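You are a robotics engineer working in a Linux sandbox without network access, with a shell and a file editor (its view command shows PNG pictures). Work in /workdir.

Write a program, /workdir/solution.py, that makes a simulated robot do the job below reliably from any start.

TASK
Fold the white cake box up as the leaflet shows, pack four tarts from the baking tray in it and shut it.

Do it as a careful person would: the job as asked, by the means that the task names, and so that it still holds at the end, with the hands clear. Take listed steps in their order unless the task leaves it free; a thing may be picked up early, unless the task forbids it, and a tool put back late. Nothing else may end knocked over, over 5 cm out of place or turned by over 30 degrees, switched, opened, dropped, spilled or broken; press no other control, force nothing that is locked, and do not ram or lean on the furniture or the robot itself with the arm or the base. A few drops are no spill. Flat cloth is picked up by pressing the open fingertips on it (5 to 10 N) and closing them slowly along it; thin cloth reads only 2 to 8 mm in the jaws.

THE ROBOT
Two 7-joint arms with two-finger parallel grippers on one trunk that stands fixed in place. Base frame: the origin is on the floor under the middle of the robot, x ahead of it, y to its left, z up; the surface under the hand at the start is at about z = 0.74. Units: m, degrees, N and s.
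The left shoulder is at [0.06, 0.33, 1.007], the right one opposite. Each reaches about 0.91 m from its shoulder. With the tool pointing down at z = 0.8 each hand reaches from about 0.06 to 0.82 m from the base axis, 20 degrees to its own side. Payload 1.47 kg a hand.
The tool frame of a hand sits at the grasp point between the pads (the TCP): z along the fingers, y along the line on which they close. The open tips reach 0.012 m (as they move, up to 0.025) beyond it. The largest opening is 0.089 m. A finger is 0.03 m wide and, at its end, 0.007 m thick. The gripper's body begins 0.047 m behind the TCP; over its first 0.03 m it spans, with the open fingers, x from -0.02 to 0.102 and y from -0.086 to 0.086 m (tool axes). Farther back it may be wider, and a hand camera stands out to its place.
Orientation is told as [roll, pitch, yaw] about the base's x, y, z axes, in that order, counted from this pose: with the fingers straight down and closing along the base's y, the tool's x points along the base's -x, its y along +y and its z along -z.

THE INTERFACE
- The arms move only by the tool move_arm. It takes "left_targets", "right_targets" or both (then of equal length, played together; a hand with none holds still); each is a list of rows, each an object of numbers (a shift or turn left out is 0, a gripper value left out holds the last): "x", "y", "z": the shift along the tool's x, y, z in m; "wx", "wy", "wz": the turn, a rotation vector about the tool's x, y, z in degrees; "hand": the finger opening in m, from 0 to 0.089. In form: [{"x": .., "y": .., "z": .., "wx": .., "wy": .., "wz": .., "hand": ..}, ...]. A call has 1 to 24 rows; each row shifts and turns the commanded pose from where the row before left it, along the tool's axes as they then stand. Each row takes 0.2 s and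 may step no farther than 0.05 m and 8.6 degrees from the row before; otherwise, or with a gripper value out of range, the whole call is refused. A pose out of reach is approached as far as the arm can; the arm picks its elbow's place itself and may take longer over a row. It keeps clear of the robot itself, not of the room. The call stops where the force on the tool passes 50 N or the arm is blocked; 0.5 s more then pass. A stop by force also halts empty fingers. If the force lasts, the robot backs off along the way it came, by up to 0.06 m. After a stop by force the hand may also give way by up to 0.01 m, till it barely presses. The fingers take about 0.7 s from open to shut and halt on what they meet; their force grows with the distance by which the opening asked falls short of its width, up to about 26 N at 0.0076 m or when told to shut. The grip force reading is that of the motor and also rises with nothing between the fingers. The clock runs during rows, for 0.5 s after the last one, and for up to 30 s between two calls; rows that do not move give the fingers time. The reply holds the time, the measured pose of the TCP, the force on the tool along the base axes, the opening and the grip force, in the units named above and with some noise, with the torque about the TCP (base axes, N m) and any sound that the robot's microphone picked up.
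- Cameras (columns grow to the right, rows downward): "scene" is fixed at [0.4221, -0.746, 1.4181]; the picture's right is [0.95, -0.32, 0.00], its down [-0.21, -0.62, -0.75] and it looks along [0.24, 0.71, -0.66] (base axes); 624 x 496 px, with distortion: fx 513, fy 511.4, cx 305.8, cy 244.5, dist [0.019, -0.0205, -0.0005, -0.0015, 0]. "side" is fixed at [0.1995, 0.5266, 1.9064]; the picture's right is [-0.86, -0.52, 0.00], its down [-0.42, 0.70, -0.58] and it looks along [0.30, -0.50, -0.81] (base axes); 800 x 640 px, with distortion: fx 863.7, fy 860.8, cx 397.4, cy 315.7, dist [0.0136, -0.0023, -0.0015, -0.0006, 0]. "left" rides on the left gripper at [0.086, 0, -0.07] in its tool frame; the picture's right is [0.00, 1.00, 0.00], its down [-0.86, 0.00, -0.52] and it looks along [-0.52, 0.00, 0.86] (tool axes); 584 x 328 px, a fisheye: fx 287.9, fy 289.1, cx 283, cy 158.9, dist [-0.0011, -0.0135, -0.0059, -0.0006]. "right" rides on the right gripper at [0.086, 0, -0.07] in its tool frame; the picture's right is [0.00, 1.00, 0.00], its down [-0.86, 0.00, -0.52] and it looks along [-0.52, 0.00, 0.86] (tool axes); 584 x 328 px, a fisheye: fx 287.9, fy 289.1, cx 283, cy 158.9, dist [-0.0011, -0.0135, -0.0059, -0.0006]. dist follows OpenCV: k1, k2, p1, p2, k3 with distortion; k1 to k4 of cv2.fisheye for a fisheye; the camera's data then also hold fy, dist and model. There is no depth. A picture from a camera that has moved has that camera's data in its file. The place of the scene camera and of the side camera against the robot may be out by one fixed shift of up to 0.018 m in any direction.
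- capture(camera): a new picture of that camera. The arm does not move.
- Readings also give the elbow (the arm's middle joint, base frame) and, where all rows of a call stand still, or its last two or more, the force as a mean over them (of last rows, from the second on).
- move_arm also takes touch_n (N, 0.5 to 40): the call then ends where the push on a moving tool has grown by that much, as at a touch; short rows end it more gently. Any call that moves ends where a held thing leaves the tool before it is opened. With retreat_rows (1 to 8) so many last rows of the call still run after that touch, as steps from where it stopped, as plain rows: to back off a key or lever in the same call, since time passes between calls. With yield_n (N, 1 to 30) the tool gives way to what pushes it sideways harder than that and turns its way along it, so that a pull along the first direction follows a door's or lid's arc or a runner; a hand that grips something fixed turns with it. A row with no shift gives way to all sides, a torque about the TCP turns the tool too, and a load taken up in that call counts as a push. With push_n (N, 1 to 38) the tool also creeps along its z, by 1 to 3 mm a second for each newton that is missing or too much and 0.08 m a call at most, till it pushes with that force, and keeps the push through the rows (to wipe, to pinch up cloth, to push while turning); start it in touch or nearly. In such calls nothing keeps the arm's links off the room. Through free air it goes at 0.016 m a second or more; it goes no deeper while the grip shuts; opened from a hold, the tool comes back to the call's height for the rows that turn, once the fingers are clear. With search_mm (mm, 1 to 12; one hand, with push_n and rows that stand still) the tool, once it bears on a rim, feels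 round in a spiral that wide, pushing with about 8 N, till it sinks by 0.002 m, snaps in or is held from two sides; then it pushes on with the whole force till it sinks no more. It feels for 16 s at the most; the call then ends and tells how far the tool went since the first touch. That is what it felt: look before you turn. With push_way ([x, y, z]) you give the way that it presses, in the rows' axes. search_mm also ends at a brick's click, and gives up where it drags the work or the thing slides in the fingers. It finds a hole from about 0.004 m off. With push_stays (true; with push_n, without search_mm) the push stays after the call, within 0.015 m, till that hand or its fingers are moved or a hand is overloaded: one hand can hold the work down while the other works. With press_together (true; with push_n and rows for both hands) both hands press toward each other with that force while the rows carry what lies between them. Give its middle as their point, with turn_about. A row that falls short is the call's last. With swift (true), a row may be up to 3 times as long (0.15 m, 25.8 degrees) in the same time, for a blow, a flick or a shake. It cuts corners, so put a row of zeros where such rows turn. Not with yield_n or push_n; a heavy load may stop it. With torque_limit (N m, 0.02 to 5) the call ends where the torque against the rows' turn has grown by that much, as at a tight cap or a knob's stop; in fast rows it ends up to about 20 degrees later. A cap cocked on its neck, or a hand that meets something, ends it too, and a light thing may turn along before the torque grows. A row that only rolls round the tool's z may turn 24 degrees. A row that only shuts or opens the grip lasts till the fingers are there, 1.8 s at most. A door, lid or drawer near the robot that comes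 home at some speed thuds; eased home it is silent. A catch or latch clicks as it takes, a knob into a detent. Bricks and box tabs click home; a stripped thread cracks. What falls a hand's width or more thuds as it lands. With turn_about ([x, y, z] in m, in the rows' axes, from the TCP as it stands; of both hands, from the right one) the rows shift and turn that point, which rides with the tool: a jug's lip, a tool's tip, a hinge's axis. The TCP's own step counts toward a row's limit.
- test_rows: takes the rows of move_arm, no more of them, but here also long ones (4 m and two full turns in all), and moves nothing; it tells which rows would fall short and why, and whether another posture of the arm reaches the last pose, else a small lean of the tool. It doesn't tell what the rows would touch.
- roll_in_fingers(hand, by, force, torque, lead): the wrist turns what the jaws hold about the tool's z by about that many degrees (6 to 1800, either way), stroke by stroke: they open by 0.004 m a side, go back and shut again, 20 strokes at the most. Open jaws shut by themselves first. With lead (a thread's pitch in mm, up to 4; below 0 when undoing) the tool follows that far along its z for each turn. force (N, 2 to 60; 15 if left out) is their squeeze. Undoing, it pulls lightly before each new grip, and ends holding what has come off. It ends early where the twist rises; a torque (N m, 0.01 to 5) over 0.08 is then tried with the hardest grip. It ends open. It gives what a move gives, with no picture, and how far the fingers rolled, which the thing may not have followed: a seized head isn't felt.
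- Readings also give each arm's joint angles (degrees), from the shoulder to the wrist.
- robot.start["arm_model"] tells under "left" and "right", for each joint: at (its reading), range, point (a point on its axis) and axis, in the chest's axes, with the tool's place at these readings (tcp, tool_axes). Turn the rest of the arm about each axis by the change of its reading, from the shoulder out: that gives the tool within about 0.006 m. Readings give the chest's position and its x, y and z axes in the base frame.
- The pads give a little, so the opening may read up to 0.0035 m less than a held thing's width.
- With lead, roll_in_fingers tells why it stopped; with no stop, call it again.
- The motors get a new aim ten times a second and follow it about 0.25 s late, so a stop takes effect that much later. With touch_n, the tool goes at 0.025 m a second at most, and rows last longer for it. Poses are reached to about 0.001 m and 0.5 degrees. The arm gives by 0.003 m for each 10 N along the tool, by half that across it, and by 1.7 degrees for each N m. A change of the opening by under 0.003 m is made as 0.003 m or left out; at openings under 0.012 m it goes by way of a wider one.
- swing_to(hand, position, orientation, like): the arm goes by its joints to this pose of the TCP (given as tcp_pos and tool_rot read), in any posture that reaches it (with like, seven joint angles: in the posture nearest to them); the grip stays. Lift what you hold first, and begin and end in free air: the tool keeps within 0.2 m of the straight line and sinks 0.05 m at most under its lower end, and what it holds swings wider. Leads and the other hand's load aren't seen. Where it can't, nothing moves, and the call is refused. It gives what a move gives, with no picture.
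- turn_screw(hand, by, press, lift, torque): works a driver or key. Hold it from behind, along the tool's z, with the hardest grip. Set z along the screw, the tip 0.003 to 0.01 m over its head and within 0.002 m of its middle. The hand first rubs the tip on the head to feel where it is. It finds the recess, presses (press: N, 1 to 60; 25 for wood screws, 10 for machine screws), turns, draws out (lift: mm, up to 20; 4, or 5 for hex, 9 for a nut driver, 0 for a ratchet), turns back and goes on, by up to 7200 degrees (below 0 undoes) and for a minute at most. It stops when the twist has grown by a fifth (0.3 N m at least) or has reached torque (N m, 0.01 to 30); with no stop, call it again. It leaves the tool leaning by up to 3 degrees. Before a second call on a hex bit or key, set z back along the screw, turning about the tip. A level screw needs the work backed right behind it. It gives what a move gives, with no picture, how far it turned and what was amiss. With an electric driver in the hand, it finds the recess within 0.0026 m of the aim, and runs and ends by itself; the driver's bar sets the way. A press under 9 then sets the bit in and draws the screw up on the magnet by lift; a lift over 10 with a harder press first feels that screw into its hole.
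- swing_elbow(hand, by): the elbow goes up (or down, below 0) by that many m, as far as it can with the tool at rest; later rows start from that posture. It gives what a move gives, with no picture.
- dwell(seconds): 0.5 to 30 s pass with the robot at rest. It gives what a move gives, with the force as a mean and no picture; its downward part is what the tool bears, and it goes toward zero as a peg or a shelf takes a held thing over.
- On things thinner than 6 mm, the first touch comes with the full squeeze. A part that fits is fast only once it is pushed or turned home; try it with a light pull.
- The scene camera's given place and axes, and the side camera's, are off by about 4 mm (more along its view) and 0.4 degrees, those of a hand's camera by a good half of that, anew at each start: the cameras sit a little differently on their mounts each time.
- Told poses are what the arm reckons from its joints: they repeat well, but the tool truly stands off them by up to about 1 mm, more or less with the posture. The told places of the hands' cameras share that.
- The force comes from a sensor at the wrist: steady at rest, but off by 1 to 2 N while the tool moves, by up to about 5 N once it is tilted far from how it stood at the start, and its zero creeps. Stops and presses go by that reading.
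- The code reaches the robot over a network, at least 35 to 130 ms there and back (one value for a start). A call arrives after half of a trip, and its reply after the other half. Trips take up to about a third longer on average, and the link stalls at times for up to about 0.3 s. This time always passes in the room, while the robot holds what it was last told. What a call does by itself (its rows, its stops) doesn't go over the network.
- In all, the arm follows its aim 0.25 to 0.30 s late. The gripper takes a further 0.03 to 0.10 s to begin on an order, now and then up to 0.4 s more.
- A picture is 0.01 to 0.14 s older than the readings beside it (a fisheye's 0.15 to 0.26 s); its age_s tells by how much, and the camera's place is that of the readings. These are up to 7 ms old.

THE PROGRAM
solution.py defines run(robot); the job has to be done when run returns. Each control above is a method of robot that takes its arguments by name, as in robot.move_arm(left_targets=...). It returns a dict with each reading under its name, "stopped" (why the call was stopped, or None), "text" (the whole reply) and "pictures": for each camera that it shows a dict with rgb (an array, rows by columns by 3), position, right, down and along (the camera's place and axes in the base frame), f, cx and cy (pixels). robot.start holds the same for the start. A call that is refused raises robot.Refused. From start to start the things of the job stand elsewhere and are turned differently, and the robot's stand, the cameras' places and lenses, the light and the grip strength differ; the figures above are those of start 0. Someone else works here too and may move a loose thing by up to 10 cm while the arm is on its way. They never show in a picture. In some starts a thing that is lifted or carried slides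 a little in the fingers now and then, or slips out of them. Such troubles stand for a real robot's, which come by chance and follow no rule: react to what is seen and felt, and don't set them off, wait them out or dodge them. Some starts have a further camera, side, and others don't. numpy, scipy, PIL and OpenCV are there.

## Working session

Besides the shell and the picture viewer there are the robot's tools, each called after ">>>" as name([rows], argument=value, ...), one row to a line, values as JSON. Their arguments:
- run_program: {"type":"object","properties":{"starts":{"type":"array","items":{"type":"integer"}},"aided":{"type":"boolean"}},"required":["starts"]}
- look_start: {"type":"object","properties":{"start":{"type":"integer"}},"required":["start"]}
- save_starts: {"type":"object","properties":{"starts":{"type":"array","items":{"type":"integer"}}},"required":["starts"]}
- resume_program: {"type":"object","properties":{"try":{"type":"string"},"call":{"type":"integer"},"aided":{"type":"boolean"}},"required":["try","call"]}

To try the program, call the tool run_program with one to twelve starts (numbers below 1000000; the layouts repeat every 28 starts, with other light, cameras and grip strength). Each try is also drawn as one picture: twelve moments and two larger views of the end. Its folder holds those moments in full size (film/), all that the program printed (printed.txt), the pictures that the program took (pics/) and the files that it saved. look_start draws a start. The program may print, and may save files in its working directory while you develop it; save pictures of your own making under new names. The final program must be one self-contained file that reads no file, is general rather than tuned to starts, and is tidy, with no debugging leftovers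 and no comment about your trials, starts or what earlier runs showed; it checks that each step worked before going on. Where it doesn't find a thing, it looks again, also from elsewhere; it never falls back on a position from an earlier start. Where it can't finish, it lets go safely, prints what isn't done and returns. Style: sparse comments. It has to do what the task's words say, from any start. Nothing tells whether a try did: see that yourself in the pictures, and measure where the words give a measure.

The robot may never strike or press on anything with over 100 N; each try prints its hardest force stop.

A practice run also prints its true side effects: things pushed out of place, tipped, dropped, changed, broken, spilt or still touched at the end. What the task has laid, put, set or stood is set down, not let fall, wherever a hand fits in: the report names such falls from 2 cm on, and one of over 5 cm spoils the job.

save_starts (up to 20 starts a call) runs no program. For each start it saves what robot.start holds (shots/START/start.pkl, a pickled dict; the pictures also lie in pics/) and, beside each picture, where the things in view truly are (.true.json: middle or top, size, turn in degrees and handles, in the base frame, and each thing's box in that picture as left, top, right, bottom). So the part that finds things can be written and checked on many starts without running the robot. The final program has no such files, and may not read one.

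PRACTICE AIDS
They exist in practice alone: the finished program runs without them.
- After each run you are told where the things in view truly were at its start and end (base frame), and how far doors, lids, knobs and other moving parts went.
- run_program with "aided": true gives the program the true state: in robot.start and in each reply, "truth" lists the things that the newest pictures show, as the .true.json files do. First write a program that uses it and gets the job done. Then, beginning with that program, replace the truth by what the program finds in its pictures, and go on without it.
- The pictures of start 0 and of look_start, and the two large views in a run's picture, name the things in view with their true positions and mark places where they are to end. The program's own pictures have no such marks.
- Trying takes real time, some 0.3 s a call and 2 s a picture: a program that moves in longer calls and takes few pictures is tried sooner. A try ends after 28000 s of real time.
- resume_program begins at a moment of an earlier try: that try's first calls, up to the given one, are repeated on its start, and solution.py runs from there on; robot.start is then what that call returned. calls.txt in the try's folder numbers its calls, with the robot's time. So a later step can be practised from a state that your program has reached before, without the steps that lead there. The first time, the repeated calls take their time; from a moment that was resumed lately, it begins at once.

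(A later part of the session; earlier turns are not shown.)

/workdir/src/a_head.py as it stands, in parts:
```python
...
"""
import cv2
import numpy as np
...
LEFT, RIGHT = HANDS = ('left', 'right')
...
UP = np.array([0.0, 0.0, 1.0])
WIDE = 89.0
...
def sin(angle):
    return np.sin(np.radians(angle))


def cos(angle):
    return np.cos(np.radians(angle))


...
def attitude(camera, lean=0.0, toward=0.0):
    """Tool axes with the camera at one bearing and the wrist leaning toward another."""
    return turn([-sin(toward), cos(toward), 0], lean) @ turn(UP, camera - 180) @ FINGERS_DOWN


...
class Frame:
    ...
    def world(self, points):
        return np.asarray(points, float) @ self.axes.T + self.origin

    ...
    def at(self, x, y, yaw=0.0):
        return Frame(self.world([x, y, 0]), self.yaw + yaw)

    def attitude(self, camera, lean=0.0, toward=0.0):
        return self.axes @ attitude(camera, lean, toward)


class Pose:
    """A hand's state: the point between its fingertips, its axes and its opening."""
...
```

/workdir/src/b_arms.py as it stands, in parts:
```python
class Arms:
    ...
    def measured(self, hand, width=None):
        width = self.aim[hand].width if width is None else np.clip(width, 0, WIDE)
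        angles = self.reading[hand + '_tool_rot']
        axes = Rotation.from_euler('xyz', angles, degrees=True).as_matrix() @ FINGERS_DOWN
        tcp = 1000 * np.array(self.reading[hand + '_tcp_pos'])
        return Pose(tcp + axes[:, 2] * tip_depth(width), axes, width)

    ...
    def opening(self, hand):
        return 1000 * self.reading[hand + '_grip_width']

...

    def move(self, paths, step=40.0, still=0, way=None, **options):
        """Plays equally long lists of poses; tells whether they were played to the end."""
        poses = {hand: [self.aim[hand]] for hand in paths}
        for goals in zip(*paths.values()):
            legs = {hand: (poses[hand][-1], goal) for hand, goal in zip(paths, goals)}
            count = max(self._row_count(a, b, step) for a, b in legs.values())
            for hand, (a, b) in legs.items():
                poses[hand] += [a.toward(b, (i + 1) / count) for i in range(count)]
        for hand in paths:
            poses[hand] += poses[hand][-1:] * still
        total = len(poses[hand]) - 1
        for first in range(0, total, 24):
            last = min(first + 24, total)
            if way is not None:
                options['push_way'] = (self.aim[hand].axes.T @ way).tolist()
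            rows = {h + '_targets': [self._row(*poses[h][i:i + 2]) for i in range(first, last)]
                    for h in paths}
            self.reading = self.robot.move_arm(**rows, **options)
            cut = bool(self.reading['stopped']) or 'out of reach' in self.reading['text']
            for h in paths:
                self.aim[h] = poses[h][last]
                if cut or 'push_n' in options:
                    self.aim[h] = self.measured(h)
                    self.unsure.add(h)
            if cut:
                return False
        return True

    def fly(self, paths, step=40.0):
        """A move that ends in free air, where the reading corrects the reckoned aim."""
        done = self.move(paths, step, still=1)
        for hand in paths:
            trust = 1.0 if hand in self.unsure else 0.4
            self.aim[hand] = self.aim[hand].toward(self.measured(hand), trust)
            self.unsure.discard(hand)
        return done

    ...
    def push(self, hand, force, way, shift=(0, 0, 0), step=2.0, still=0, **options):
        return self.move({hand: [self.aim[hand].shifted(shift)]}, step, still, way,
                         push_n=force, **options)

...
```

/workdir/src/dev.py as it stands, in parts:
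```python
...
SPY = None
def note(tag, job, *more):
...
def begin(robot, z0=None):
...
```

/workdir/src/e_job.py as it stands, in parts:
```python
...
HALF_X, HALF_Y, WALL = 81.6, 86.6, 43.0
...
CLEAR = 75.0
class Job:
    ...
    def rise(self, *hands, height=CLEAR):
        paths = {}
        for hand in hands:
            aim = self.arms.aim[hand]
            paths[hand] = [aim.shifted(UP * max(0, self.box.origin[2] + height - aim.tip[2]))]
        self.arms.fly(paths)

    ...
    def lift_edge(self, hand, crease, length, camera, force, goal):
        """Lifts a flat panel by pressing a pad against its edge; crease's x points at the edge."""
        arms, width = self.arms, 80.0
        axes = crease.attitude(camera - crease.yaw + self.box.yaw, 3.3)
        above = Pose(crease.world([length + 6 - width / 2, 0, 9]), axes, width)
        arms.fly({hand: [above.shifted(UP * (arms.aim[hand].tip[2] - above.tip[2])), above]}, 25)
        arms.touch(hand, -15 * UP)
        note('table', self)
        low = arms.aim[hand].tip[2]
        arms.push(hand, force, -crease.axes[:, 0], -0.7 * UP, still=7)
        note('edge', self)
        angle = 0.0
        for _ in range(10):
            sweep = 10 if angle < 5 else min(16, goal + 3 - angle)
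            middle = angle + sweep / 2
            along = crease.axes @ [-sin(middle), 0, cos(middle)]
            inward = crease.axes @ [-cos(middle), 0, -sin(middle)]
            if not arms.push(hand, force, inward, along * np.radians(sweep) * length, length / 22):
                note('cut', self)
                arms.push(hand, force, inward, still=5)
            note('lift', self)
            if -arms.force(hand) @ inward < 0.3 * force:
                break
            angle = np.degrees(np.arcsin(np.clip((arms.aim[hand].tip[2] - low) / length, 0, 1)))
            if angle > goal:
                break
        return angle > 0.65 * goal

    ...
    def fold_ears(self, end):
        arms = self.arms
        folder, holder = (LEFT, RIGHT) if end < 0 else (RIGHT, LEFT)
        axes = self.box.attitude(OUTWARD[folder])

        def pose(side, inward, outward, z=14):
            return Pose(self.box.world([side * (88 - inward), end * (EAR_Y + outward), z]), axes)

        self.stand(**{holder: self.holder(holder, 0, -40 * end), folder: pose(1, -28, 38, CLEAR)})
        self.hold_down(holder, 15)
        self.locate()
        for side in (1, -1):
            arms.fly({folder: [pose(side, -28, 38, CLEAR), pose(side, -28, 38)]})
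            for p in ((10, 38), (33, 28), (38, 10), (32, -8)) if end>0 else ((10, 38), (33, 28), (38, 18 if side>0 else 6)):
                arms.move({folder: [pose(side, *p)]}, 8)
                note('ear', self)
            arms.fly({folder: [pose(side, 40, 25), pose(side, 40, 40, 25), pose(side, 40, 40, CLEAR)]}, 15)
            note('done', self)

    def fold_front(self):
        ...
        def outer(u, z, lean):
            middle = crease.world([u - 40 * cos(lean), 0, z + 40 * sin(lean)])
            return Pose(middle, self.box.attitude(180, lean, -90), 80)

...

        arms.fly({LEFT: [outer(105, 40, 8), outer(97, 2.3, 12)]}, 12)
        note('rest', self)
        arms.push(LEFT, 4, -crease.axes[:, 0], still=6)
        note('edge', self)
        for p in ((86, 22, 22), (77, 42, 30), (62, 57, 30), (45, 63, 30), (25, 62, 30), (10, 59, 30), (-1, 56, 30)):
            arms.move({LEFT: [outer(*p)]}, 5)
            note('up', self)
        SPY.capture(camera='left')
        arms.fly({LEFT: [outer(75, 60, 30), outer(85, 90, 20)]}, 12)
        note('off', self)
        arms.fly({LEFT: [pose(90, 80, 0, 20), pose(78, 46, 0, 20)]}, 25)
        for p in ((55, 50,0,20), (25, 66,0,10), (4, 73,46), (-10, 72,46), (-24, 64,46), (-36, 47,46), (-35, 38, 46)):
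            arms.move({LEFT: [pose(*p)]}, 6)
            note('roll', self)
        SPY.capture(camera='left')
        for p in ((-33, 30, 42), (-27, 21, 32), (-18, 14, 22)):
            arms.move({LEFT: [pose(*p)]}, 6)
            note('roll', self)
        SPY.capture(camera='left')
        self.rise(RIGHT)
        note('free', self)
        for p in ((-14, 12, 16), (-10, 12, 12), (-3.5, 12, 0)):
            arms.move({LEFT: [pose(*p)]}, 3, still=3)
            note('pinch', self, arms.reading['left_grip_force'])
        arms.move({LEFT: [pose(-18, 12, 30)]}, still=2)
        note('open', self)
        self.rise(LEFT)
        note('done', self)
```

>>> resume_program(try="016_start3", call=93, aided=true)

```text
start 3: the program ran to its end; ended at 232 s after 47 calls; force stops 0; side effects: none; picture: runs/017_start3/film.png
truly, at the start (base frame, m): white cake box middle [0.623, -0.069, 0.745], turned -179.0 degrees; tart middle [0.56, 0.241, 0.761], turned -6.0 degrees; white cake box inside top [0.623, -0.07, 0.747], turned -179.0 degrees; tart middle [0.658, 0.322, 0.761], turned 114.0 degrees; tart middle [0.569, 0.331, 0.761], turned 34.0 degrees; tart middle [0.649, 0.232, 0.761], turned 74.0 degrees; white cake box right side middle [0.52, -0.071, 0.745], turned to 0.0 degrees (shut 90.0, open 0.0); white cake box right front ear middle [0.518, 0.04, 0.745], turned to -0.0 degrees (shut 90.0, open 0.0); white cake box right back ear middle [0.522, -0.178, 0.745], turned to 0.0 degrees (shut 90.0, open 0.0); baking tray middle [0.609, 0.281, 0.748], turned -6.0 degrees; white cake box front wall middle [0.621, 0.04, 0.745], turned to -0.0 degrees (shut 90.0, open 0.0); white cake box wall top middle [0.621, 0.065, 0.745], turned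 to -0.0 degrees (shut 90.0, open 0.0); white cake box inner wall middle [0.62, 0.089, 0.745], turned to 0.0 degrees (shut 90.0, open 0.0); white cake box back wall middle [0.625, -0.177, 0.745], turned to -0.0 degrees (shut 90.0, open 0.0); white cake box right lid wing middle [0.534, -0.284, 0.745], turned to 0.0 degrees (shut 90.0, open 0.0); white cake box left side middle [0.726, -0.067, 0.745], turned to 0.0 degrees (shut 90.0, open 0.0)
truly, at the end (base frame, m): white cake box middle [0.487, -0.187, 0.746], turned -178.0 degrees; tart middle [0.56, 0.241, 0.761], turned -6.0 degrees; white cake box inside top [0.487, -0.189, 0.747], turned -178.0 degrees; tart middle [0.658, 0.322, 0.761], turned 114.0 degrees; tart middle [0.649, 0.232, 0.761], turned 74.0 degrees; white cake box inner wall middle [0.483, -0.077, 0.81], turned to 4.2 degrees (shut 90.0, open 0.0); white cake box wall top middle [0.483, -0.078, 0.786], turned to 25.9 degrees (shut 90.0, open 0.0); white cake box front wall middle [0.484, -0.089, 0.764], turned to 58.9 degrees (shut 90.0, open 0.0); white cake box right front ear middle [0.419, -0.099, 0.775], turned to 75.7 degrees (shut 90.0, open 0.0); white cake box left front ear middle [0.549, -0.095, 0.775], turned to 75.7 degrees (shut 90.0, open 0.0); white cake box right back ear middle [0.422, -0.281, 0.774], turned to 69.0 degrees (shut 90.0, open 0.0); white cake box left back ear middle [0.559, -0.276, 0.774], turned to 69.3 degrees (shut 90.0, open 0.0); white cake box back wall middle [0.491, -0.295, 0.746], turned to -0.0 degrees (shut 90.0, open 0.0); white cake box right side middle [0.398, -0.19, 0.766], turned to 68.3 degrees (shut 90.0, open 0.0); white cake box left side middle [0.577, -0.184, 0.766], turned to 67.7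 degrees (shut 90.0, open 0.0); white cake box lid middle [0.495, -0.398, 0.745], turned to 0.0 degrees (shut 90.0, open 0.0)
truly, parts that move: white cake box right side turns from 90 (shut) to 0 (open) degrees: 0 at the start, 0 to 90.4 on the way, 68.3 at the end; white cake box right front ear turns from 90 (shut) to 0 (open) degrees: -0 at the start, -0.8 to 128.3 on the way, 75.7 at the end; white cake box right back ear turns from 90 (shut) to 0 (open) degrees: 0 at the start, -0.8 to 137.4 on the way, 69 at the end; white cake box front wall turns from 90 (shut) to 0 (open) degrees: -0 at the start, -0 to 102.9 on the way, 58.9 at the end; white cake box wall top turns from 90 (shut) to 0 (open) degrees: -0 at the start, -1.4 to 56.3 on the way, 25.9 at the end; white cake box inner wall turns from 90 (shut) to 0 (open) degrees: 0 at the start, -1 to 16.1 on the way, 4.2 at the end; white cake box back wall turns from 90 (shut) to 0 (open) degrees: -0 at the start, -0 to -0 on the way, -0 at the end; white cake box right lid wing turns from 90 (shut) to 0 (open) degrees: 0 at the start, 0 to 0 on the way, 0 at the end
```

```bash
/workdir/L
```

```text
/workdir/runs/017_start3 00:07:55 calls 140
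8 hold L(0.4,-147.5,74.6)F(-0.2,0.5,0.2)w79.6 R(-0.2,44.1,7.3)F(2.0,-4.3,24.5) box(0,0,1,0,0) lbe=69 lfe=54 ls=70 rbe=69 rfe=43 rs=72
9 ease R(-0.3,44.1,7.3)F(0.6,-1.3,23.5) box(0,0,1,0,0) 
11 table L(1.1,-145.1,2.9)F(-0.1,0.2,0.5)w79.6 box(0,0,1,0,0) 
12 edge L(-0.3,-137.5,1.8)F(0.8,-6.7,2.6)w81.3 box(0,0,1,0,0) 
13 lift L(-0.5,-136.2,16.4)F(0.2,-5.7,0.2)w80.9 box(0,0,1,0,0) fw=5 iw=4 wt=4
14 lift L(-0.7,-127.1,40.3)F(0.1,-5.1,0.3)w80.9 box(0,0,1,0,0) fw=14 iw=11 wt=12
15 lift L(-0.7,-118.5,53.3)F(0.5,-5.2,1.4)w80.9 box(-1,0,1,0,0) fw=22 iw=13 rs=69 wt=14
16 rest L(1.1,-140.8,10.5)F(0.0,0.5,0.1)w79.6 box(-1,0,1,0,0) fw=4 iw=-1 wt=-1
17 edge L(0.5,-138.2,9.5)F(1.3,-4.0,0.5)w80.3 box(-1,1,1,0,0) 
18 up L(-0.1,-136.7,37.3)F(1.4,-5.0,0.6)w80.9 box(-1,1,1,0,0) fw=12 iw=3 wt=4
19 up L(-0.8,-129.0,62.5)F(-0.0,-3.5,0.0)w80.3 R(-0.3,45.4,7.4)F(-0.7,0.9,23.0) box(-1,1,1,0,0) fw=21 iw=8 wt=10
20 up L(-0.5,-113.6,77.8)F(-0.7,-1.8,-0.8)w80.0 box(-1,1,1,0,0) fw=34 iw=10 lfe=57 ls=67 rfe=51 rs=61 wt=12
21 up L(0.0,-96.4,84.8)F(0.1,-2.8,0.7)w80.3 box(-1,1,1,0,0) fw=48 lfe=65 ls=63 rfe=63
22 up L(-0.4,-76.1,85.2)F(0.0,-2.5,1.4)w80.3 box(-1,1,1,0,0) fw=65 iw=7 lfe=76 rfe=75 rs=59 wt=8
23 up L(-0.4,-60.7,82.6)F(0.0,-2.3,2.0)w80.3 box(-1,1,1,0,0) fw=80 iw=5 lfe=84 rfe=84 wt=6
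24 up L(0.1,-49.7,79.7)F(-0.4,-2.8,3.4)w80.3 box(-1,1,1,0,0) fw=92 lfe=94 rfe=94
26 off L(0.5,-131.7,105.4)F(0.0,0.3,0.0)w79.6 box(-1,1,1,0,0) fw=42 iw=1 lfe=60 rfe=58 wt=1
28 roll L(0.3,-142.5,49.6)F(-0.2,-0.3,-0.4) box(-1,1,1,0,0) fw=55 lfe=69 rfe=68
29 roll L(0.5,-113.2,65.6)F(0.5,-1.0,-0.3) box(-1,1,1,0,0) fw=77 lfe=83 rfe=82 wt=4
30 roll L(-0.4,-115.0,73.1)F(-0.2,-1.6,0.8)w46.0 box(-1,1,1,0,0) fw=93 iw=5 lfe=95 rfe=96 wt=6
31 roll L(-0.4,-101.1,71.6)F(-0.6,-2.3,0.1)w46.0 box(-1,1,1,0,0) fw=98 iw=7 lfe=107 rfe=106 wt=9
32 roll L(-0.3,-85.6,66.0)F(0.2,-1.8,3.1)w46.8 box(-1,1,1,0,0) fw=101 iw=12 lfe=114 rfe=113 wt=15
33 roll L(0.1,-72.4,50.6)F(-0.5,-1.0,4.3)w48.8 box(-1,1,1,0,0) lfe=117 ls=61 rfe=117 wt=21
34 roll L(-0.2,-72.5,42.2)F(-0.0,-0.7,5.4)w49.1 box(-1,1,1,0,0) lfe=120 rfe=120 rs=61 wt=24
36 roll L(-0.8,-72.4,35.3)F(-0.1,-0.5,6.2)w45.2 box(-1,1,1,0,0) fw=103 lfe=123 rfe=123 wt=27
37 roll L(-0.9,-69.9,29.3)F(-0.5,2.6,9.1)w36.0 box(-1,1,1,0,0) lfe=126 rfe=126 wt=32
38 roll L(-1.2,-72.8,28.7)F(3.4,0.5,18.1)w30.4 box(-1,1,1,0,0) iw=16 ls=63 rs=63 wt=34
40 free R(4.9,43.2,62.4)F(-0.5,-0.2,-0.3) box(-1,1,1,0,0) iw=14 wt=36
41 pinch box(-1,1,1,0,0) iw=12 lfe=128 rfe=128 wt=39 14.2
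42 pinch L(-1.8,-73.1,27.3)F(2.6,3.1,19.1)w30.4 box(-1,1,1,0,0)  13.9
   ! 43 stopped in row 1 (left hand): the held thing left the tool; the commanded pose is now the measured one
43 pinch L(-2.1,-72.9,28.9)F(0.7,-1.3,3.6)w30.4 box(-1,1,1,0,0) lfe=126 rfe=126 13.3
44 open L(-1.2,-78.5,20.6)F(-0.0,1.7,11.9)w33.5 box(0,0,1,0,0) fw=92 iw=15 ls=68 rfe=124 rs=68 wt=56
   ! 45 stopped in row 3 (left hand): the held thing left the tool; the commanded pose is now the measured one
45 done L(0.1,-84.1,73.5)F(0.1,0.1,-0.1)w31.6 box(1,6,2,0,0) fw=66 iw=4 lfe=79 rfe=79 wt=27
46 end L(0.9,-84.0,119.7)F(0.1,0.1,-0.1)w30.0 R(4.9,43.8,119.2)F(-0.3,-0.3,-0.6) box(1,6,2,0,0) fw=59 lfe=76 rfe=76
124_scene.png 125_left.png 150_left.png 161_left.png 166_left.png 174_left.png 
```

```bash
cd /workdir && ./M 150 161 166 174
```

```text
(no output)
```

View /workdir/v/m.png

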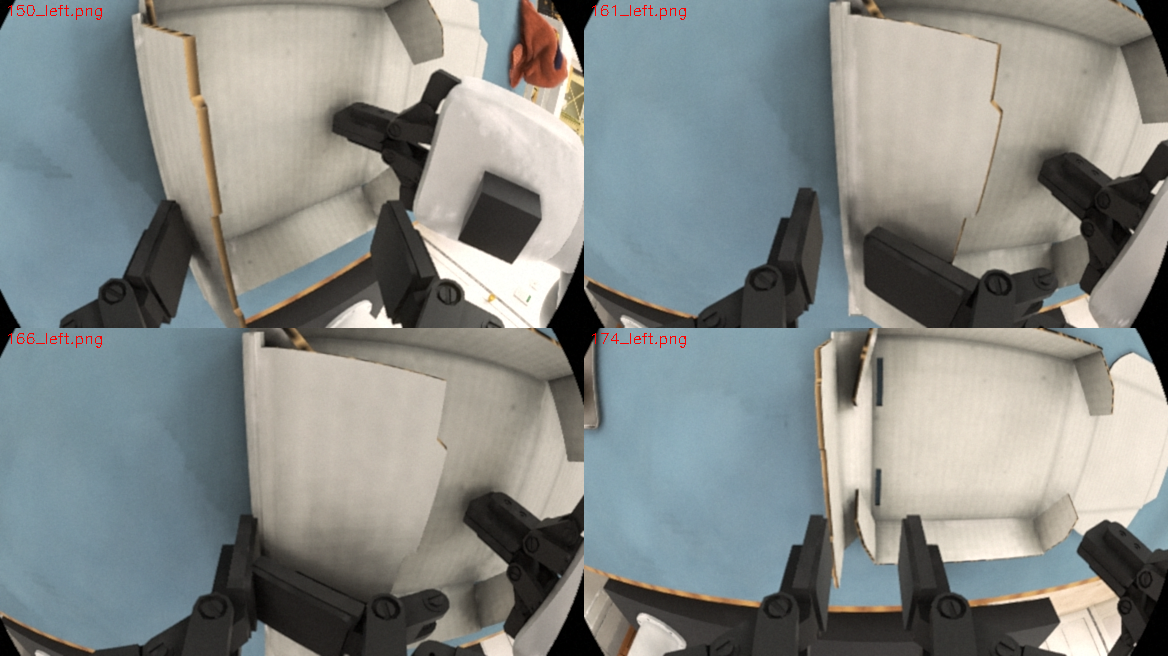

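```bash
cd /workdir && python3 - <<'E'
s=open('src/e_job.py').read()
s=s.replace(" if end>0 else ((10, 38), (33, 28), (38, 18 if side>0 else 6)):",":")
i=s.index("        SPY.capture(camera='left')\n        arms.fly({LEFT: [outer(75")
s=s[:i]+'''        arms.fly({LEFT: [outer(75, 60, 30), outer(85, 90, 20)]}, 12)
        note('off', self)
        self.rise(RIGHT)
        note('free', self)

    def square_sides(self):
        arms = self.arms

        def pose(x, z, roll):
            return Pose(self.box.world([x, 95, z]), self.box.attitude(90, roll, 0), WIDE)

        arms.fly({RIGHT: [pose(8, CLEAR, 9), pose(8, 62, 9)]})
        for p in ((8, 48, 9), (-5, 47, 9), (-5, 41, 0), (0, 41, 0)):
            arms.move({RIGHT: [pose(*p)]}, 4)
            note('square', self)
        arms.push(RIGHT, 8, -UP, still=4, push_stays=True)
        note('pin', self)
        SPY.capture(camera='right')

    def roll_front(self):
        arms = self.arms
        self.locate()
        self.square_sides()
        self.locate()
        crease = self.box.at(0, -HALF_Y, -90)

        def pose(inner, z, width=0, lean=0):
            return Pose(crease.world([inner + width / 2, 0, z]), self.box.attitude(180, lean, -90), width)

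        arms.fly({LEFT: [pose(90, 80, 0, 20), pose(78, 50, 0, 20)]}, 25)
        SPY.capture(camera='left')
        for p in ((55, 56,0,20), (25, 72,0,10), (8, 76), (-10, 73), (-24, 63), (-36, 47), (-38, 32), (-30,19),(-22,14,0,-10),(-15,12,0,-15)):
            arms.move({LEFT: [pose(*p)]}, 6)
            note('roll', self)
        SPY.capture(camera='left')
        arms.move({LEFT: [pose(-40,20),pose(-60,50),pose(-60,110)]}, 6)
        note('off', self)
        SPY.capture(camera='left')
'''
open('src/e_job.py','w').write(s)
E
cat > e.py <<'E'
def run(robot):
    j=begin(robot,744); a=j.arms
    SPY.capture(camera='left')
    j.fold_front()
    j.roll_front()
E
./mk
```

```text
(no output)
```

>>> resume_program(try="013_start3", call=91, aided=true)

```text
start 3: the program ran to its end; ended at 239 s after 48 calls; force stops 0; side effects: tart box right back ear is still touched; tart box left back ear is still touched; picture: runs/018_start3/film.png
truly, at the start (base frame, m): white cake box middle [0.623, -0.069, 0.745], turned -179.0 degrees; tart middle [0.56, 0.241, 0.761], turned -6.0 degrees; white cake box inside top [0.623, -0.07, 0.747], turned -179.0 degrees; tart middle [0.658, 0.322, 0.761], turned 114.0 degrees; tart middle [0.569, 0.331, 0.761], turned 34.0 degrees; tart middle [0.649, 0.232, 0.761], turned 74.0 degrees; white cake box right side middle [0.52, -0.071, 0.745], turned to 0.0 degrees (shut 90.0, open 0.0); white cake box right front ear middle [0.518, 0.04, 0.745], turned to -0.0 degrees (shut 90.0, open 0.0); white cake box right back ear middle [0.522, -0.178, 0.745], turned to 0.0 degrees (shut 90.0, open 0.0); baking tray middle [0.609, 0.281, 0.748], turned -6.0 degrees; white cake box front wall middle [0.621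, 0.04, 0.745], turned to -0.0 degrees (shut 90.0, open 0.0); white cake box wall top middle [0.621, 0.065, 0.745], turned to -0.0 degrees (shut 90.0, open 0.0); white cake box inner wall middle [0.62, 0.089, 0.745], turned to 0.0 degrees (shut 90.0, open 0.0); white cake box back wall middle [0.625, -0.177, 0.745], turned to -0.0 degrees (shut 90.0, open 0.0); white cake box right lid wing middle [0.534, -0.284, 0.745], turned to 0.0 degrees (shut 90.0, open 0.0); white cake box left side middle [0.726, -0.067, 0.745], turned to 0.0 degrees (shut 90.0, open 0.0)
truly, at the end (base frame, m): white cake box middle [0.49, -0.192, 0.745], turned -179.0 degrees; tart middle [0.56, 0.241, 0.761], turned -6.0 degrees; white cake box inside top [0.49, -0.194, 0.747], turned -179.0 degrees; tart middle [0.658, 0.322, 0.761], turned 114.0 degrees; tart middle [0.569, 0.331, 0.761], turned 34.0 degrees; tart middle [0.649, 0.232, 0.761], turned 74.0 degrees; white cake box back wall middle [0.492, -0.3, 0.746], turned to 0.0 degrees (shut 90.0, open 0.0); white cake box left back ear middle [0.549, -0.281, 0.766], turned to 74.2 degrees (shut 90.0, open 0.0); white cake box right back ear middle [0.434, -0.284, 0.766], turned to 72.8 degrees (shut 90.0, open 0.0); white cake box inner wall middle [0.488, -0.093, 0.802], turned to 20.2 degrees (shut 90.0, open 0.0); white cake box left side middle [0.571, -0.19, 0.767], turned to 92.1 degrees (shut 90.0, open 0.0); white cake box right side middle [0.409, -0.194, 0.767], turned to 92.1 degrees (shut 90.0, open 0.0); white cake box wall top middle [0.488, -0.079, 0.782], turned to 56.6 degrees (shut 90.0, open 0.0); white cake box lid middle [0.494, -0.403, 0.746], turned to -0.0 degrees (shut 90.0, open 0.0); white cake box front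 wall middle [0.488, -0.092, 0.762], turned to 50.9 degrees (shut 90.0, open 0.0); white cake box right front ear middle [0.435, -0.109, 0.766], turned to 88.5 degrees (shut 90.0, open 0.0)
truly, parts that move: white cake box right side turns from 90 (shut) to 0 (open) degrees: 0 at the start, 0 to 92.1 on the way, 92.1 at the end; white cake box right front ear turns from 90 (shut) to 0 (open) degrees: -0 at the start, -0 to 94.5 on the way, 88.5 at the end; white cake box right back ear turns from 90 (shut) to 0 (open) degrees: 0 at the start, 0 to 85.2 on the way, 72.8 at the end; white cake box front wall turns from 90 (shut) to 0 (open) degrees: -0 at the start, -0 to 92 on the way, 50.9 at the end; white cake box wall top turns from 90 (shut) to 0 (open) degrees: -0 at the start, -1.2 to 99.8 on the way, 56.6 at the end; white cake box inner wall turns from 90 (shut) to 0 (open) degrees: 0 at the start, -0.8 to 45 on the way, 20.2 at the end; white cake box back wall turns from 90 (shut) to 0 (open) degrees: -0 at the start, -0 to 0.3 on the way, 0 at the end; white cake box right lid wing turns from 90 (shut) to 0 (open) degrees: 0 at the start, 0 to 0 on the way, 0 at the end
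```

```bash
/workdir/L
```

```text
/workdir/runs/018_start3 00:11:40 calls 139
8 hold L(0.4,-146.9,75.7)F(0.1,0.3,0.1)w79.6 R(-0.9,44.2,7.3)F(0.3,-3.6,22.8) box(0,0,1,0,0) lbe=70 lfe=72 ls=70 rbe=69 rfe=72 rs=72
9 ease R(-0.9,44.3,7.3)F(1.5,-0.5,23.5) box(0,0,1,0,0) 
11 table L(0.9,-145.0,2.8)F(0.0,0.3,0.6)w79.6 box(0,0,1,0,0) 
12 edge L(-0.3,-137.0,1.8)F(1.7,-7.2,3.0)w81.3 box(0,0,1,0,0) 
13 lift L(-0.1,-135.8,16.0)F(0.6,-5.9,0.4)w80.9 box(0,1,1,0,0) fw=5 iw=4 wt=4
14 lift L(-0.2,-126.3,41.2)F(0.6,-5.3,0.7)w80.9 box(0,1,1,0,0) fw=15 iw=11 wt=12
15 lift L(-0.4,-118.1,52.9)F(1.3,-6.0,2.3)w81.3 box(0,1,1,0,0) fw=22 iw=13 wt=14
16 rest L(1.2,-140.8,10.1)F(0.2,0.4,0.1)w79.6 box(0,1,1,0,0) fw=4 iw=-1 wt=-1
17 edge L(0.4,-137.4,9.7)F(1.1,-3.8,0.5)w80.3 box(-1,1,1,0,0) 
18 up L(-0.3,-135.8,37.2)F(1.4,-3.8,0.5)w80.3 box(-1,1,1,0,0) fw=13 iw=3 wt=4
19 up L(-0.7,-128.7,62.2)F(-0.7,-2.5,-0.7)w80.3 box(-1,1,1,0,0) fw=22 iw=7 wt=9
20 up L(-0.5,-112.9,77.6)F(-0.9,-2.0,-0.2)w80.0 box(-1,1,1,0,0) fw=36
21 up L(-0.2,-95.9,84.3)F(-1.1,-2.2,-0.2)w80.0 box(-1,1,1,0,0) fw=49
22 up L(0.3,-75.5,83.9)F(-0.1,-2.3,1.2)w80.3 box(-1,1,1,0,0) fw=66 iw=6 lfe=79 ls=68 rfe=79 rs=69
23 up L(0.5,-59.7,81.2)F(-0.6,-1.9,1.7)w80.0 box(-1,1,1,0,0) fw=81 iw=4 lfe=86 rfe=86 wt=5
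24 up L(0.4,-48.9,78.6)F(-0.1,-2.7,2.4)w80.3 box(-1,1,1,0,0) fw=92 lfe=94 rfe=94
25 off L(-0.1,-131.1,105.0)F(0.0,0.3,-0.2)w79.6 box(-1,1,1,0,0) fw=44 iw=1 lfe=72 rfe=72 wt=1
26 free R(4.5,44.6,61.5)F(-0.3,-0.3,-0.5) box(1,1,2,0,0) 
28 square R(7.5,94.9,49.2)F(-1.0,0.6,2.2)w89.6 box(0,0,1,0,0) fw=42 rs=77
29 square R(-5.4,94.8,47.0)F(0.0,0.1,1.2)w88.8 box(0,0,1,0,0) rfe=81 rs=86
30 square R(-5.3,95.0,42.4)F(-0.1,1.0,3.1)w89.6 box(-3,-1,1,0,0) lbe=67 ls=76 rbe=67 rfe=74 rs=79
31 square R(-1.9,94.9,43.1)F(-0.8,1.0,3.5)w89.2 box(-3,-1,1,0,0) rfe=72 rs=76
32 pin R(-1.5,95.0,38.9)F(-0.5,1.1,5.1)w90.0 box(-3,-1,1,0,0) fw=36 lfe=75 ls=82 rfe=74 rs=81
36 roll L(-1.8,-144.0,58.5)F(0.6,-4.4,4.5) R(1.2,95.6,30.6)F(-0.5,1.1,5.4)w91.3 box(-1,10,1,0,0) fw=46 lbe=78 lfe=86 ls=90 rbe=77 rfe=86 rs=89
37 roll L(-1.7,-113.2,75.4)F(0.3,-3.0,6.0) R(1.2,95.7,26.2)F(0.1,0.1,6.8)w91.7 box(1,18,1,-1,0) fw=63 lbe=86 lfe=89 ls=92 rbe=85 rfe=89 rs=92
38 roll L(-1.4,-94.0,82.2)F(0.8,-1.9,7.9) box(1,18,1,-1,0) fw=72 iw=7 wt=8
39 roll L(-1.3,-74.0,82.7)F(1.8,-1.0,13.0) box(1,18,1,-1,0) fw=81 iw=11 wt=12
40 roll L(0.1,-62.6,64.6)F(0.5,-0.4,2.6) box(1,18,1,-1,0) fw=87 iw=8 wt=37
41 roll L(-0.8,-52.0,50.4)F(1.4,-4.4,6.5) box(-0,18,1,-1,0) fw=90 iw=13 wt=68
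42 roll L(-1.7,-47.2,39.2)F(0.7,-0.8,9.8) box(-0,18,1,-1,0) iw=16 wt=99
43 roll L(-1.6,-48.1,36.0)F(2.5,3.4,21.3) box(-0,18,1,-1,0) iw=29
44 roll L(-1.5,-51.6,34.0)F(0.3,10.7,22.3) box(1,17,1,-1,0) iw=40 lbe=84 rbe=82
45 roll L(-1.5,-58.3,32.9)F(-0.3,10.4,24.1) box(0,11,1,-1,0) iw=45 lbe=75 rbe=73
47 off L(0.0,-26.9,111.0)F(0.3,0.1,0.1) R(1.6,95.9,24.4)F(-0.1,0.5,5.6)w91.7 box(0,11,1,-1,0) fw=51 iw=20 wt=57
121_scene.png 122_left.png 156_right.png 158_left.png 170_left.png 173_left.png 
```

```bash
cd /workdir && ./M 156 158 170 173
```

```text
(no output)
```

View /workdir/v/m.png

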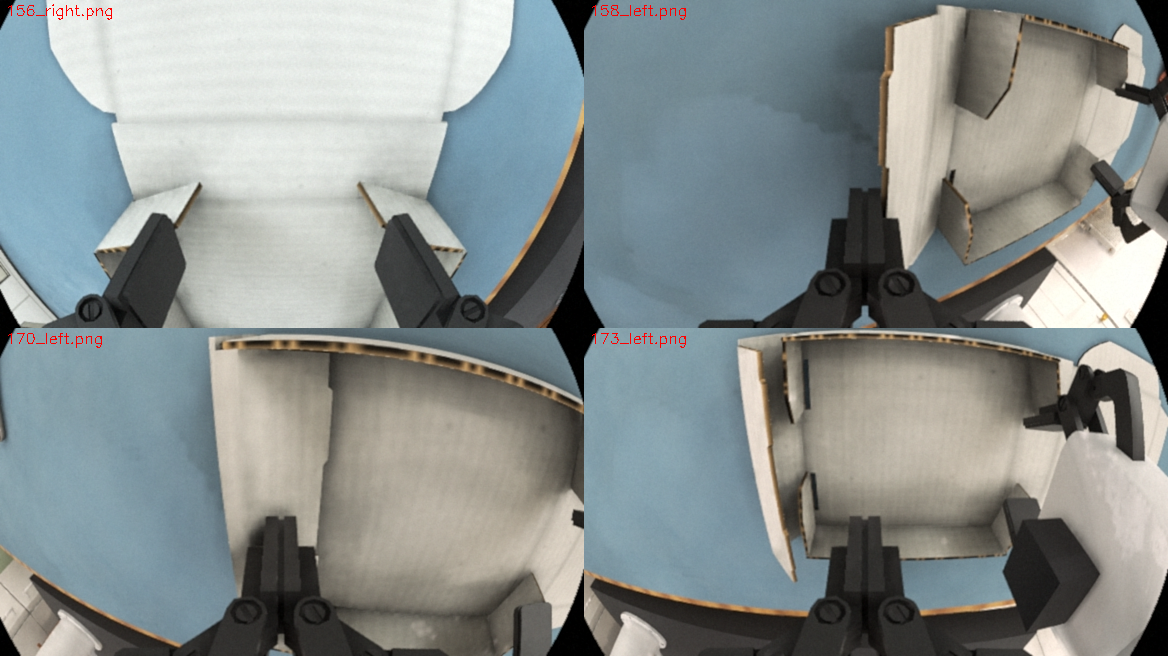

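```bash
cd /workdir && python3 - <<'E'
s=open('src/e_job.py').read()
s=s.replace("[pose(90, 80, 0, 20), pose(78, 50, 0, 20)]}, 25)\n        SPY.capture(camera='left')","[pose(100, 80, 0, 20), pose(96, 48, 0, 20)]}, 25)")
s=s.replace("((55, 56,0,20), (25, 72,0,10), (8, 76), (-10, 73), (-24, 63), (-36, 47), (-38, 32), (-30,19),(-22,14,0,-10),(-15,12,0,-15))","((84,49,0,20),(62, 64,0,20), (35, 79,0,15), (8, 85,0,5), (-12, 78), (-26, 63), (-40, 46), (-40, 30), (-31,18),(-22,13,0,-10),(-15,12,0,-15))")
s=s.replace("        note('pin', self)\n        SPY.capture(camera='right')","        note('pin', self)")
open('src/e_job.py','w').write(s)
E
cat > e.py <<'E'
def run(robot):
    j=begin(robot,744); a=j.arms
    SPY.capture(camera='left')
    j.roll_front()
E
./mk
```

```text
(no output)
```

>>> resume_program(try="018_start3", call=117, aided=true)

```text
start 3: the program ran to its end; ended at 242 s after 24 calls; force stops 0; side effects: tart box right back ear is still touched; tart box left back ear is still touched; picture: runs/019_start3/film.png
truly, at the start (base frame, m): white cake box middle [0.623, -0.069, 0.745], turned -179.0 degrees; tart middle [0.56, 0.241, 0.761], turned -6.0 degrees; white cake box inside top [0.623, -0.07, 0.747], turned -179.0 degrees; tart middle [0.658, 0.322, 0.761], turned 114.0 degrees; tart middle [0.569, 0.331, 0.761], turned 34.0 degrees; tart middle [0.649, 0.232, 0.761], turned 74.0 degrees; white cake box right side middle [0.52, -0.071, 0.745], turned to 0.0 degrees (shut 90.0, open 0.0); white cake box right front ear middle [0.518, 0.04, 0.745], turned to -0.0 degrees (shut 90.0, open 0.0); white cake box right back ear middle [0.522, -0.178, 0.745], turned to 0.0 degrees (shut 90.0, open 0.0); baking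 tray middle [0.609, 0.281, 0.748], turned -6.0 degrees; white cake box front wall middle [0.621, 0.04, 0.745], turned to -0.0 degrees (shut 90.0, open 0.0); white cake box wall top middle [0.621, 0.065, 0.745], turned to -0.0 degrees (shut 90.0, open 0.0); white cake box inner wall middle [0.62, 0.089, 0.745], turned to 0.0 degrees (shut 90.0, open 0.0); white cake box back wall middle [0.625, -0.177, 0.745], turned to -0.0 degrees (shut 90.0, open 0.0); white cake box right lid wing middle [0.534, -0.284, 0.745], turned to 0.0 degrees (shut 90.0, open 0.0); white cake box left side middle [0.726, -0.067, 0.745], turned to 0.0 degrees (shut 90.0, open 0.0)
truly, at the end (base frame, m): white cake box middle [0.487, -0.171, 0.747], turned -178.0 degrees; tart middle [0.56, 0.241, 0.761], turned -6.0 degrees; white cake box inside top [0.487, -0.172, 0.749], turned -178.0 degrees; tart middle [0.658, 0.322, 0.761], turned 114.0 degrees; tart middle [0.569, 0.331, 0.761], turned 34.0 degrees; tart middle [0.649, 0.232, 0.761], turned 74.0 degrees; white cake box back wall middle [0.491, -0.279, 0.745], turned to 1.2 degrees (shut 90.0, open 0.0); white cake box left back ear middle [0.551, -0.266, 0.766], turned to 54.9 degrees (shut 90.0, open 0.0); white cake box right back ear middle [0.428, -0.272, 0.766], turned to 49.6 degrees (shut 90.0, open 0.0); white cake box lid middle [0.494, -0.382, 0.745], turned to -0.0 degrees (shut 90.0, open 0.0); white cake box inner wall middle [0.484, -0.072, 0.806], turned to 22.7 degrees (shut 90.0, open 0.0); white cake box left side middle [0.568, -0.169, 0.769], turned to 92.1 degrees (shut 90.0, open 0.0); white cake box wall top middle [0.484, -0.058, 0.786], turned to 53.4 degrees (shut 90.0, open 0.0); white cake box right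 side middle [0.406, -0.174, 0.769], turned to 91.4 degrees (shut 90.0, open 0.0); white cake box right front ear middle [0.431, -0.089, 0.77], turned to 88.2 degrees (shut 90.0, open 0.0); white cake box left front ear middle [0.538, -0.086, 0.77], turned to 88.4 degrees (shut 90.0, open 0.0)
truly, parts that move: white cake box right side turns from 90 (shut) to 0 (open) degrees: 0 at the start, 0 to 92.1 on the way, 91.4 at the end; white cake box right front ear turns from 90 (shut) to 0 (open) degrees: -0 at the start, -0 to 94.5 on the way, 88.2 at the end; white cake box right back ear turns from 90 (shut) to 0 (open) degrees: 0 at the start, 0 to 69.3 on the way, 49.6 at the end; white cake box front wall turns from 90 (shut) to 0 (open) degrees: -0 at the start, -0 to 92 on the way, 88.2 at the end; white cake box wall top turns from 90 (shut) to 0 (open) degrees: -0 at the start, -1.2 to 97.9 on the way, 53.4 at the end; white cake box inner wall turns from 90 (shut) to 0 (open) degrees: 0 at the start, -0.8 to 49.2 on the way, 22.7 at the end; white cake box back wall turns from 90 (shut) to 0 (open) degrees: -0 at the start, -0 to 1.2 on the way, 1.2 at the end; white cake box right lid wing turns from 90 (shut) to 0 (open) degrees: 0 at the start, 0 to 0 on the way, 0 at the end
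```

```bash
/workdir/L
```

```text
/workdir/runs/019_start3 00:15:57 calls 141
5 square L(-1.5,-131.9,104.7)F(0.2,0.3,-0.1)w79.6 R(7.9,95.4,48.8)F(-0.8,0.8,2.4)w89.6 box(0,0,1,0,0) fw=42 lbe=70 lfe=72 rbe=68 rfe=72 rs=77
6 square R(-5.1,95.1,47.1)F(-0.2,0.4,1.2)w88.8 box(0,0,1,0,0) rfe=80 rs=85
7 square R(-5.1,95.3,42.3)F(0.6,0.6,2.7)w89.6 box(-1,0,1,0,0) lbe=68 ls=75 rfe=74
8 square R(-1.2,95.7,42.3)F(-0.7,0.6,3.7)w89.6 box(-1,0,1,0,0) ls=77 rfe=72
9 pin R(-1.2,95.7,38.3)F(-0.5,0.7,5.0)w90.0 box(-1,0,1,0,0) fw=36 lfe=75 ls=82 rfe=75
11 roll L(0.1,-170.7,49.2)F(0.1,0.2,0.0) R(-0.7,94.9,31.8)F(-0.7,0.9,6.7)w91.7 box(0,0,1,0,0) lfe=84 ls=89 rfe=84
12 roll L(-1.4,-150.7,67.9)F(1.8,-4.8,5.1) box(0,0,1,0,0) fw=48 lfe=86 rfe=87
13 roll L(-2.0,-122.7,84.6)F(0.1,-3.4,6.8) R(-0.6,95.5,29.4)F(-0.4,1.0,6.8)w91.3 box(-1,1,1,-1,0) fw=66 iw=4 lbe=70 lfe=89 ls=91 rfe=89 wt=4
14 roll L(-1.7,-94.5,90.5)F(0.6,-1.1,5.4) box(-1,1,1,-1,0) fw=81 iw=6 wt=7
15 roll L(-1.0,-76.3,80.3)F(-0.4,-2.3,2.6) box(-1,1,1,-1,0) fw=91 iw=12 wt=14
16 roll L(-1.2,-60.1,66.5)F(-0.2,-0.9,3.8) box(-1,1,1,-1,0) rs=92 wt=44
17 roll L(-1.8,-47.3,49.0)F(-0.1,-2.4,4.0) box(-1,1,1,-1,0) iw=18 wt=70
18 roll L(-1.9,-45.5,35.2)F(-0.6,-0.5,5.1) box(-1,1,1,-1,0) iw=41 wt=72
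19 roll L(-1.3,-52.1,22.7)F(-1.0,2.6,3.5) box(-1,1,1,0,0) fw=88 wt=96
20 roll L(0.1,-60.9,17.9)F(0.5,3.3,4.0) box(-0,-4,1,0,0) iw=47 lbe=63 rbe=61 wt=98
21 roll L(0.1,-68.5,15.4)F(-1.2,3.8,2.3) box(1,-11,1,0,0) iw=49 lbe=56 rbe=51
23 off L(-0.6,-26.5,110.8)F(0.1,0.1,0.0) R(-1.1,96.2,27.6)F(-0.6,1.4,7.3)w90.7 box(1,-11,3,0,1) iw=23 rbe=50 wt=53
152_scene.png 153_left.png 174_left.png 176_left.png 
```

```bash
cd /workdir && cat >> src/e_job.py <<'E'

    def pinch_front(self):
        arms = self.arms
        self.locate()
        crease = self.box.at(0, -HALF_Y, -90)

        def outer(u, z, width, lean=0):
            middle = crease.world([u - width / 2 * cos(lean), 0, z + width / 2 * sin(lean)])
            return Pose(middle, self.box.attitude(180, lean, -90), width)

        arms.fly({LEFT: [outer(70, 100, 66, 25), outer(75, 70, 66, 42), outer(42, 29, 66, 42)]}, 25)
        for p in ((15,34,66,42),(1.4,36,66,42),(1.4,36,38,42),(1.4,36,37,20),(1.4,33,37),(1.4,19,31),(1.4,12,21),(1.4,11,15),(1.4,11,12),(1.4,11,8)):
            arms.move({LEFT: [outer(*p)]}, 5, still=1)
            note('pinch', self, arms.reading['left_grip_force'])
        arms.move({LEFT: [outer(10,11,28)]}, 5, still=1)
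        note('open', self)
        self.rise(LEFT)
        self.rise(RIGHT)
        note('done', self)
        SPY.capture(camera='left')
        note('done', self)
E
cat > e.py <<'E'
def run(robot):
    j=begin(robot,744); a=j.arms
    j.pinch_front()
E
./mk
```

```text
(no output)
```

>>> resume_program(try="019_start3", call=140, aided=true)

```text
start 3: the program ran to its end; ended at 263 s after 17 calls; force stops 0; side effects: none; picture: runs/020_start3/film.png
truly, at the start (base frame, m): white cake box middle [0.623, -0.069, 0.745], turned -179.0 degrees; tart middle [0.56, 0.241, 0.761], turned -6.0 degrees; white cake box inside top [0.623, -0.07, 0.747], turned -179.0 degrees; tart middle [0.658, 0.322, 0.761], turned 114.0 degrees; tart middle [0.569, 0.331, 0.761], turned 34.0 degrees; tart middle [0.649, 0.232, 0.761], turned 74.0 degrees; white cake box right side middle [0.52, -0.071, 0.745], turned to 0.0 degrees (shut 90.0, open 0.0); white cake box right front ear middle [0.518, 0.04, 0.745], turned to -0.0 degrees (shut 90.0, open 0.0); white cake box right back ear middle [0.522, -0.178, 0.745], turned to 0.0 degrees (shut 90.0, open 0.0); baking tray middle [0.609, 0.281, 0.748], turned -6.0 degrees; white cake box front wall middle [0.621, 0.04, 0.745], turned to -0.0 degrees (shut 90.0, open 0.0); white cake box wall top middle [0.621, 0.065, 0.745], turned to -0.0 degrees (shut 90.0, open 0.0); white cake box inner wall middle [0.62, 0.089, 0.745], turned to 0.0 degrees (shut 90.0, open 0.0); white cake box back wall middle [0.625, -0.177, 0.745], turned to -0.0 degrees (shut 90.0, open 0.0); white cake box right lid wing middle [0.534, -0.284, 0.745], turned to 0.0 degrees (shut 90.0, open 0.0); white cake box left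 side middle [0.726, -0.067, 0.745], turned to 0.0 degrees (shut 90.0, open 0.0)
truly, at the end (base frame, m): white cake box middle [0.485, -0.163, 0.746], turned -178.0 degrees; white cake box inside top [0.485, -0.165, 0.747], turned -178.0 degrees; tart middle [0.658, 0.322, 0.761], turned 114.0 degrees; tart middle [0.569, 0.331, 0.761], turned 34.0 degrees; tart middle [0.649, 0.232, 0.761], turned 74.0 degrees; white cake box inner wall middle [0.482, -0.068, 0.799], turned to 32.8 degrees (shut 90.0, open 0.0); white cake box wall top middle [0.481, -0.051, 0.782], turned to 56.0 degrees (shut 90.0, open 0.0); white cake box back wall middle [0.488, -0.272, 0.746], turned to 0.0 degrees (shut 90.0, open 0.0); white cake box front wall middle [0.481, -0.063, 0.762], turned to 51.0 degrees (shut 90.0, open 0.0); white cake box left back ear middle [0.558, -0.259, 0.772], turned to 53.7 degrees (shut 90.0, open 0.0); white cake box right back ear middle [0.419, -0.263, 0.772], turned to 53.3 degrees (shut 90.0, open 0.0); white cake box left front ear middle [0.545, -0.07, 0.774], turned to 73.2 degrees (shut 90.0, open 0.0); white cake box right front ear middle [0.419, -0.075, 0.773], turned to 74.6 degrees (shut 90.0, open 0.0); white cake box lid middle [0.492, -0.374, 0.746], turned to -0.0 degrees (shut 90.0, open 0.0); white cake box left side middle [0.573, -0.16, 0.766], turned to 71.8 degrees (shut 90.0, open 0.0); white cake box right side middle [0.397, -0.166, 0.766], turned to 73.8 degrees (shut 90.0, open 0.0)
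truly, parts that move: white cake box right side turns from 90 (shut) to 0 (open) degrees: 0 at the start, 0 to 92.1 on the way, 73.8 at the end; white cake box right front ear turns from 90 (shut) to 0 (open) degrees: -0 at the start, -0 to 90 on the way, 74.6 at the end; white cake box right back ear turns from 90 (shut) to 0 (open) degrees: 0 at the start, 0 to 69.3 on the way, 53.3 at the end; white cake box front wall turns from 90 (shut) to 0 (open) degrees: -0 at the start, -0 to 90.6 on the way, 51 at the end; white cake box wall top turns from 90 (shut) to 0 (open) degrees: -0 at the start, -0 to 98.8 on the way, 56 at the end; white cake box inner wall turns from 90 (shut) to 0 (open) degrees: 0 at the start, 0 to 64.9 on the way, 32.8 at the end; white cake box back wall turns from 90 (shut) to 0 (open) degrees: -0 at the start, -0 to 8.6 on the way, 0 at the end; white cake box right lid wing turns from 90 (shut) to 0 (open) degrees: 0 at the start, 0 to 0 on the way, 0 at the end
```

```bash
/workdir/L
```

```text
/workdir/runs/020_start3 00:18:14 calls 157
4 pinch L(0.1,-77.6,56.0)F(-0.4,-1.3,0.2)w66.4 R(-1.7,107.3,27.6)F(-0.6,1.6,7.7)w90.4 box(0,0,4,0,2) fw=64 iw=23 lbe=55 lfe=89 rbe=49 rfe=89 rs=91 wt=53 0.7
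5 pinch L(0.0,-64.5,57.9)F(-0.5,-2.5,0.6)w66.4 box(0,0,3,0,1) fw=88 1.5
6 pinch L(0.0,-75.1,48.4)F(0.6,-2.0,0.6)w38.0 box(0,2,3,0,1) fw=85 1.1
7 pinch L(0.2,-71.5,42.3)F(1.2,-1.0,0.9)w37.6 box(0,2,2,0,0) fw=87 iw=26 lbe=57 wt=67 0.7
8 pinch L(-0.2,-70.2,34.7)F(0.7,-0.7,2.8)w37.6 box(0,2,1,0,0) fw=88 iw=37 wt=77 0.4
   ! 9 stopped in row 4 (left hand): the held thing left the tool; the commanded pose is now the measured one
9 pinch L(-0.7,-72.3,21.1)F(0.0,1.1,3.1)w30.8 box(0,2,1,0,0) fw=90 iw=39 ls=92 wt=97 0.2
10 pinch L(-1.7,-76.3,16.6)F(0.8,-0.8,7.6)w22.4 box(0,2,1,0,0) iw=55 3.4
11 pinch box(0,2,1,0,0) fw=89 iw=60 22.0
12 pinch L(-1.7,-77.9,16.5)F(-0.2,1.6,7.5)w20.0 box(0,2,1,0,0) iw=63 wt=95 26.7
13 pinch L(-1.4,-78.7,16.6)F(-0.9,4.8,6.2)w20.0 box(0,1,1,0,0) iw=65 26.3
14 open L(-0.6,-80.9,13.1)F(-1.2,2.6,2.5)w28.3 box(0,1,1,0,0) iw=61
16 done L(-0.5,-82.2,74.8)F(0.4,0.3,0.2)w27.9 R(-0.3,106.4,69.5)F(-0.5,0.0,0.0)w88.8 box(2,-8,2,0,0) fw=51 iw=33 lbe=54 lfe=73 ls=72 rbe=53 rfe=75 wt=56
17 done box(2,-8,2,0,0) 
179_scene.png 195_left.png 
```

```bash
cd /workdir && python3 - <<'E'
s=open('src/b_arms.py').read()
i=s.index("        total = len(poses[hand]) - 1")
k=s.index("    def fly(")
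s=s[:i]+'''        poses = {hand: path[1:] for hand, path in poses.items()}
        while poses[hand]:
            if way is not None:
                options['push_way'] = (self.aim[hand].axes.T @ way).tolist()
            rows = {h + '_targets': list(map(self._row, [self.aim[h]] + path, path[:24]))
                    for h, path in poses.items()}
            self.reading = self.robot.move_arm(**rows, **options)
            cut = bool(self.reading['stopped']) or 'out of reach' in self.reading['text']
            for h, path in poses.items():
                if cut or 'push_n' in options:
                    self.aim[h] = self.measured(h, self.opening(h) if 'hand' in str(rows) else None)
                    self.unsure.add(h)
                else:
                    self.aim[h] = path[:24][-1]
            # Card that slides off a pad ends a call just as a lost load does.
            slid = re.search(r'stopped in row (\\d+).*left the tool', self.reading['text'])
            if cut and (carrying or not slid):
                return False
            played = max(1, int(slid[1]) - 1) if cut else 24
            poses = {h: path[played:] for h, path in poses.items()}
        return True

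'''+s[k:]
s=s.replace("way=None, **options):\n        \"\"\"Plays","way=None, carrying=False, **options):\n        \"\"\"Plays")
open('src/b_arms.py','w').write(s)
s=open('src/a_head.py').read()
s=s.replace("import cv2","import re\n\nimport cv2")
open('src/a_head.py','w').write(s)
s=open('src/e_job.py').read()
s=s.replace("length, length / 22):","length, length / 22, carrying=True):")
open('src/e_job.py','w').write(s)
E
cat > e.py <<'E'
def run(robot):
    self=begin(robot,744); arms=self.arms
    SPY.capture(camera='left')
    crease = self.box.at(0, -HALF_Y, -90)
    def outer(u, z, width, lean=0):
        middle = crease.world([u - width / 2 * cos(lean), 0, z + width / 2 * sin(lean)])
        return Pose(middle, self.box.attitude(180, lean, -90), width)
    for p in ((1.4,19,32),(3,9,25,-5),(3,10,20,-5),(1.4,10,16,0),(1.4,10,12,5),(1.4,10,8,8),(1.4,10,8,0)):
        arms.move({LEFT: [outer(*p)]}, 5, still=1)
        note('pinch', self, arms.reading['left_grip_force'])
    SPY.capture(camera='right')
    arms.move({LEFT: [outer(10,11,28)]}, 5, still=1)
    note('open', self)
    SPY.capture(camera='left')
    note('done', self)
E
./mk
```

```text
(no output)
```

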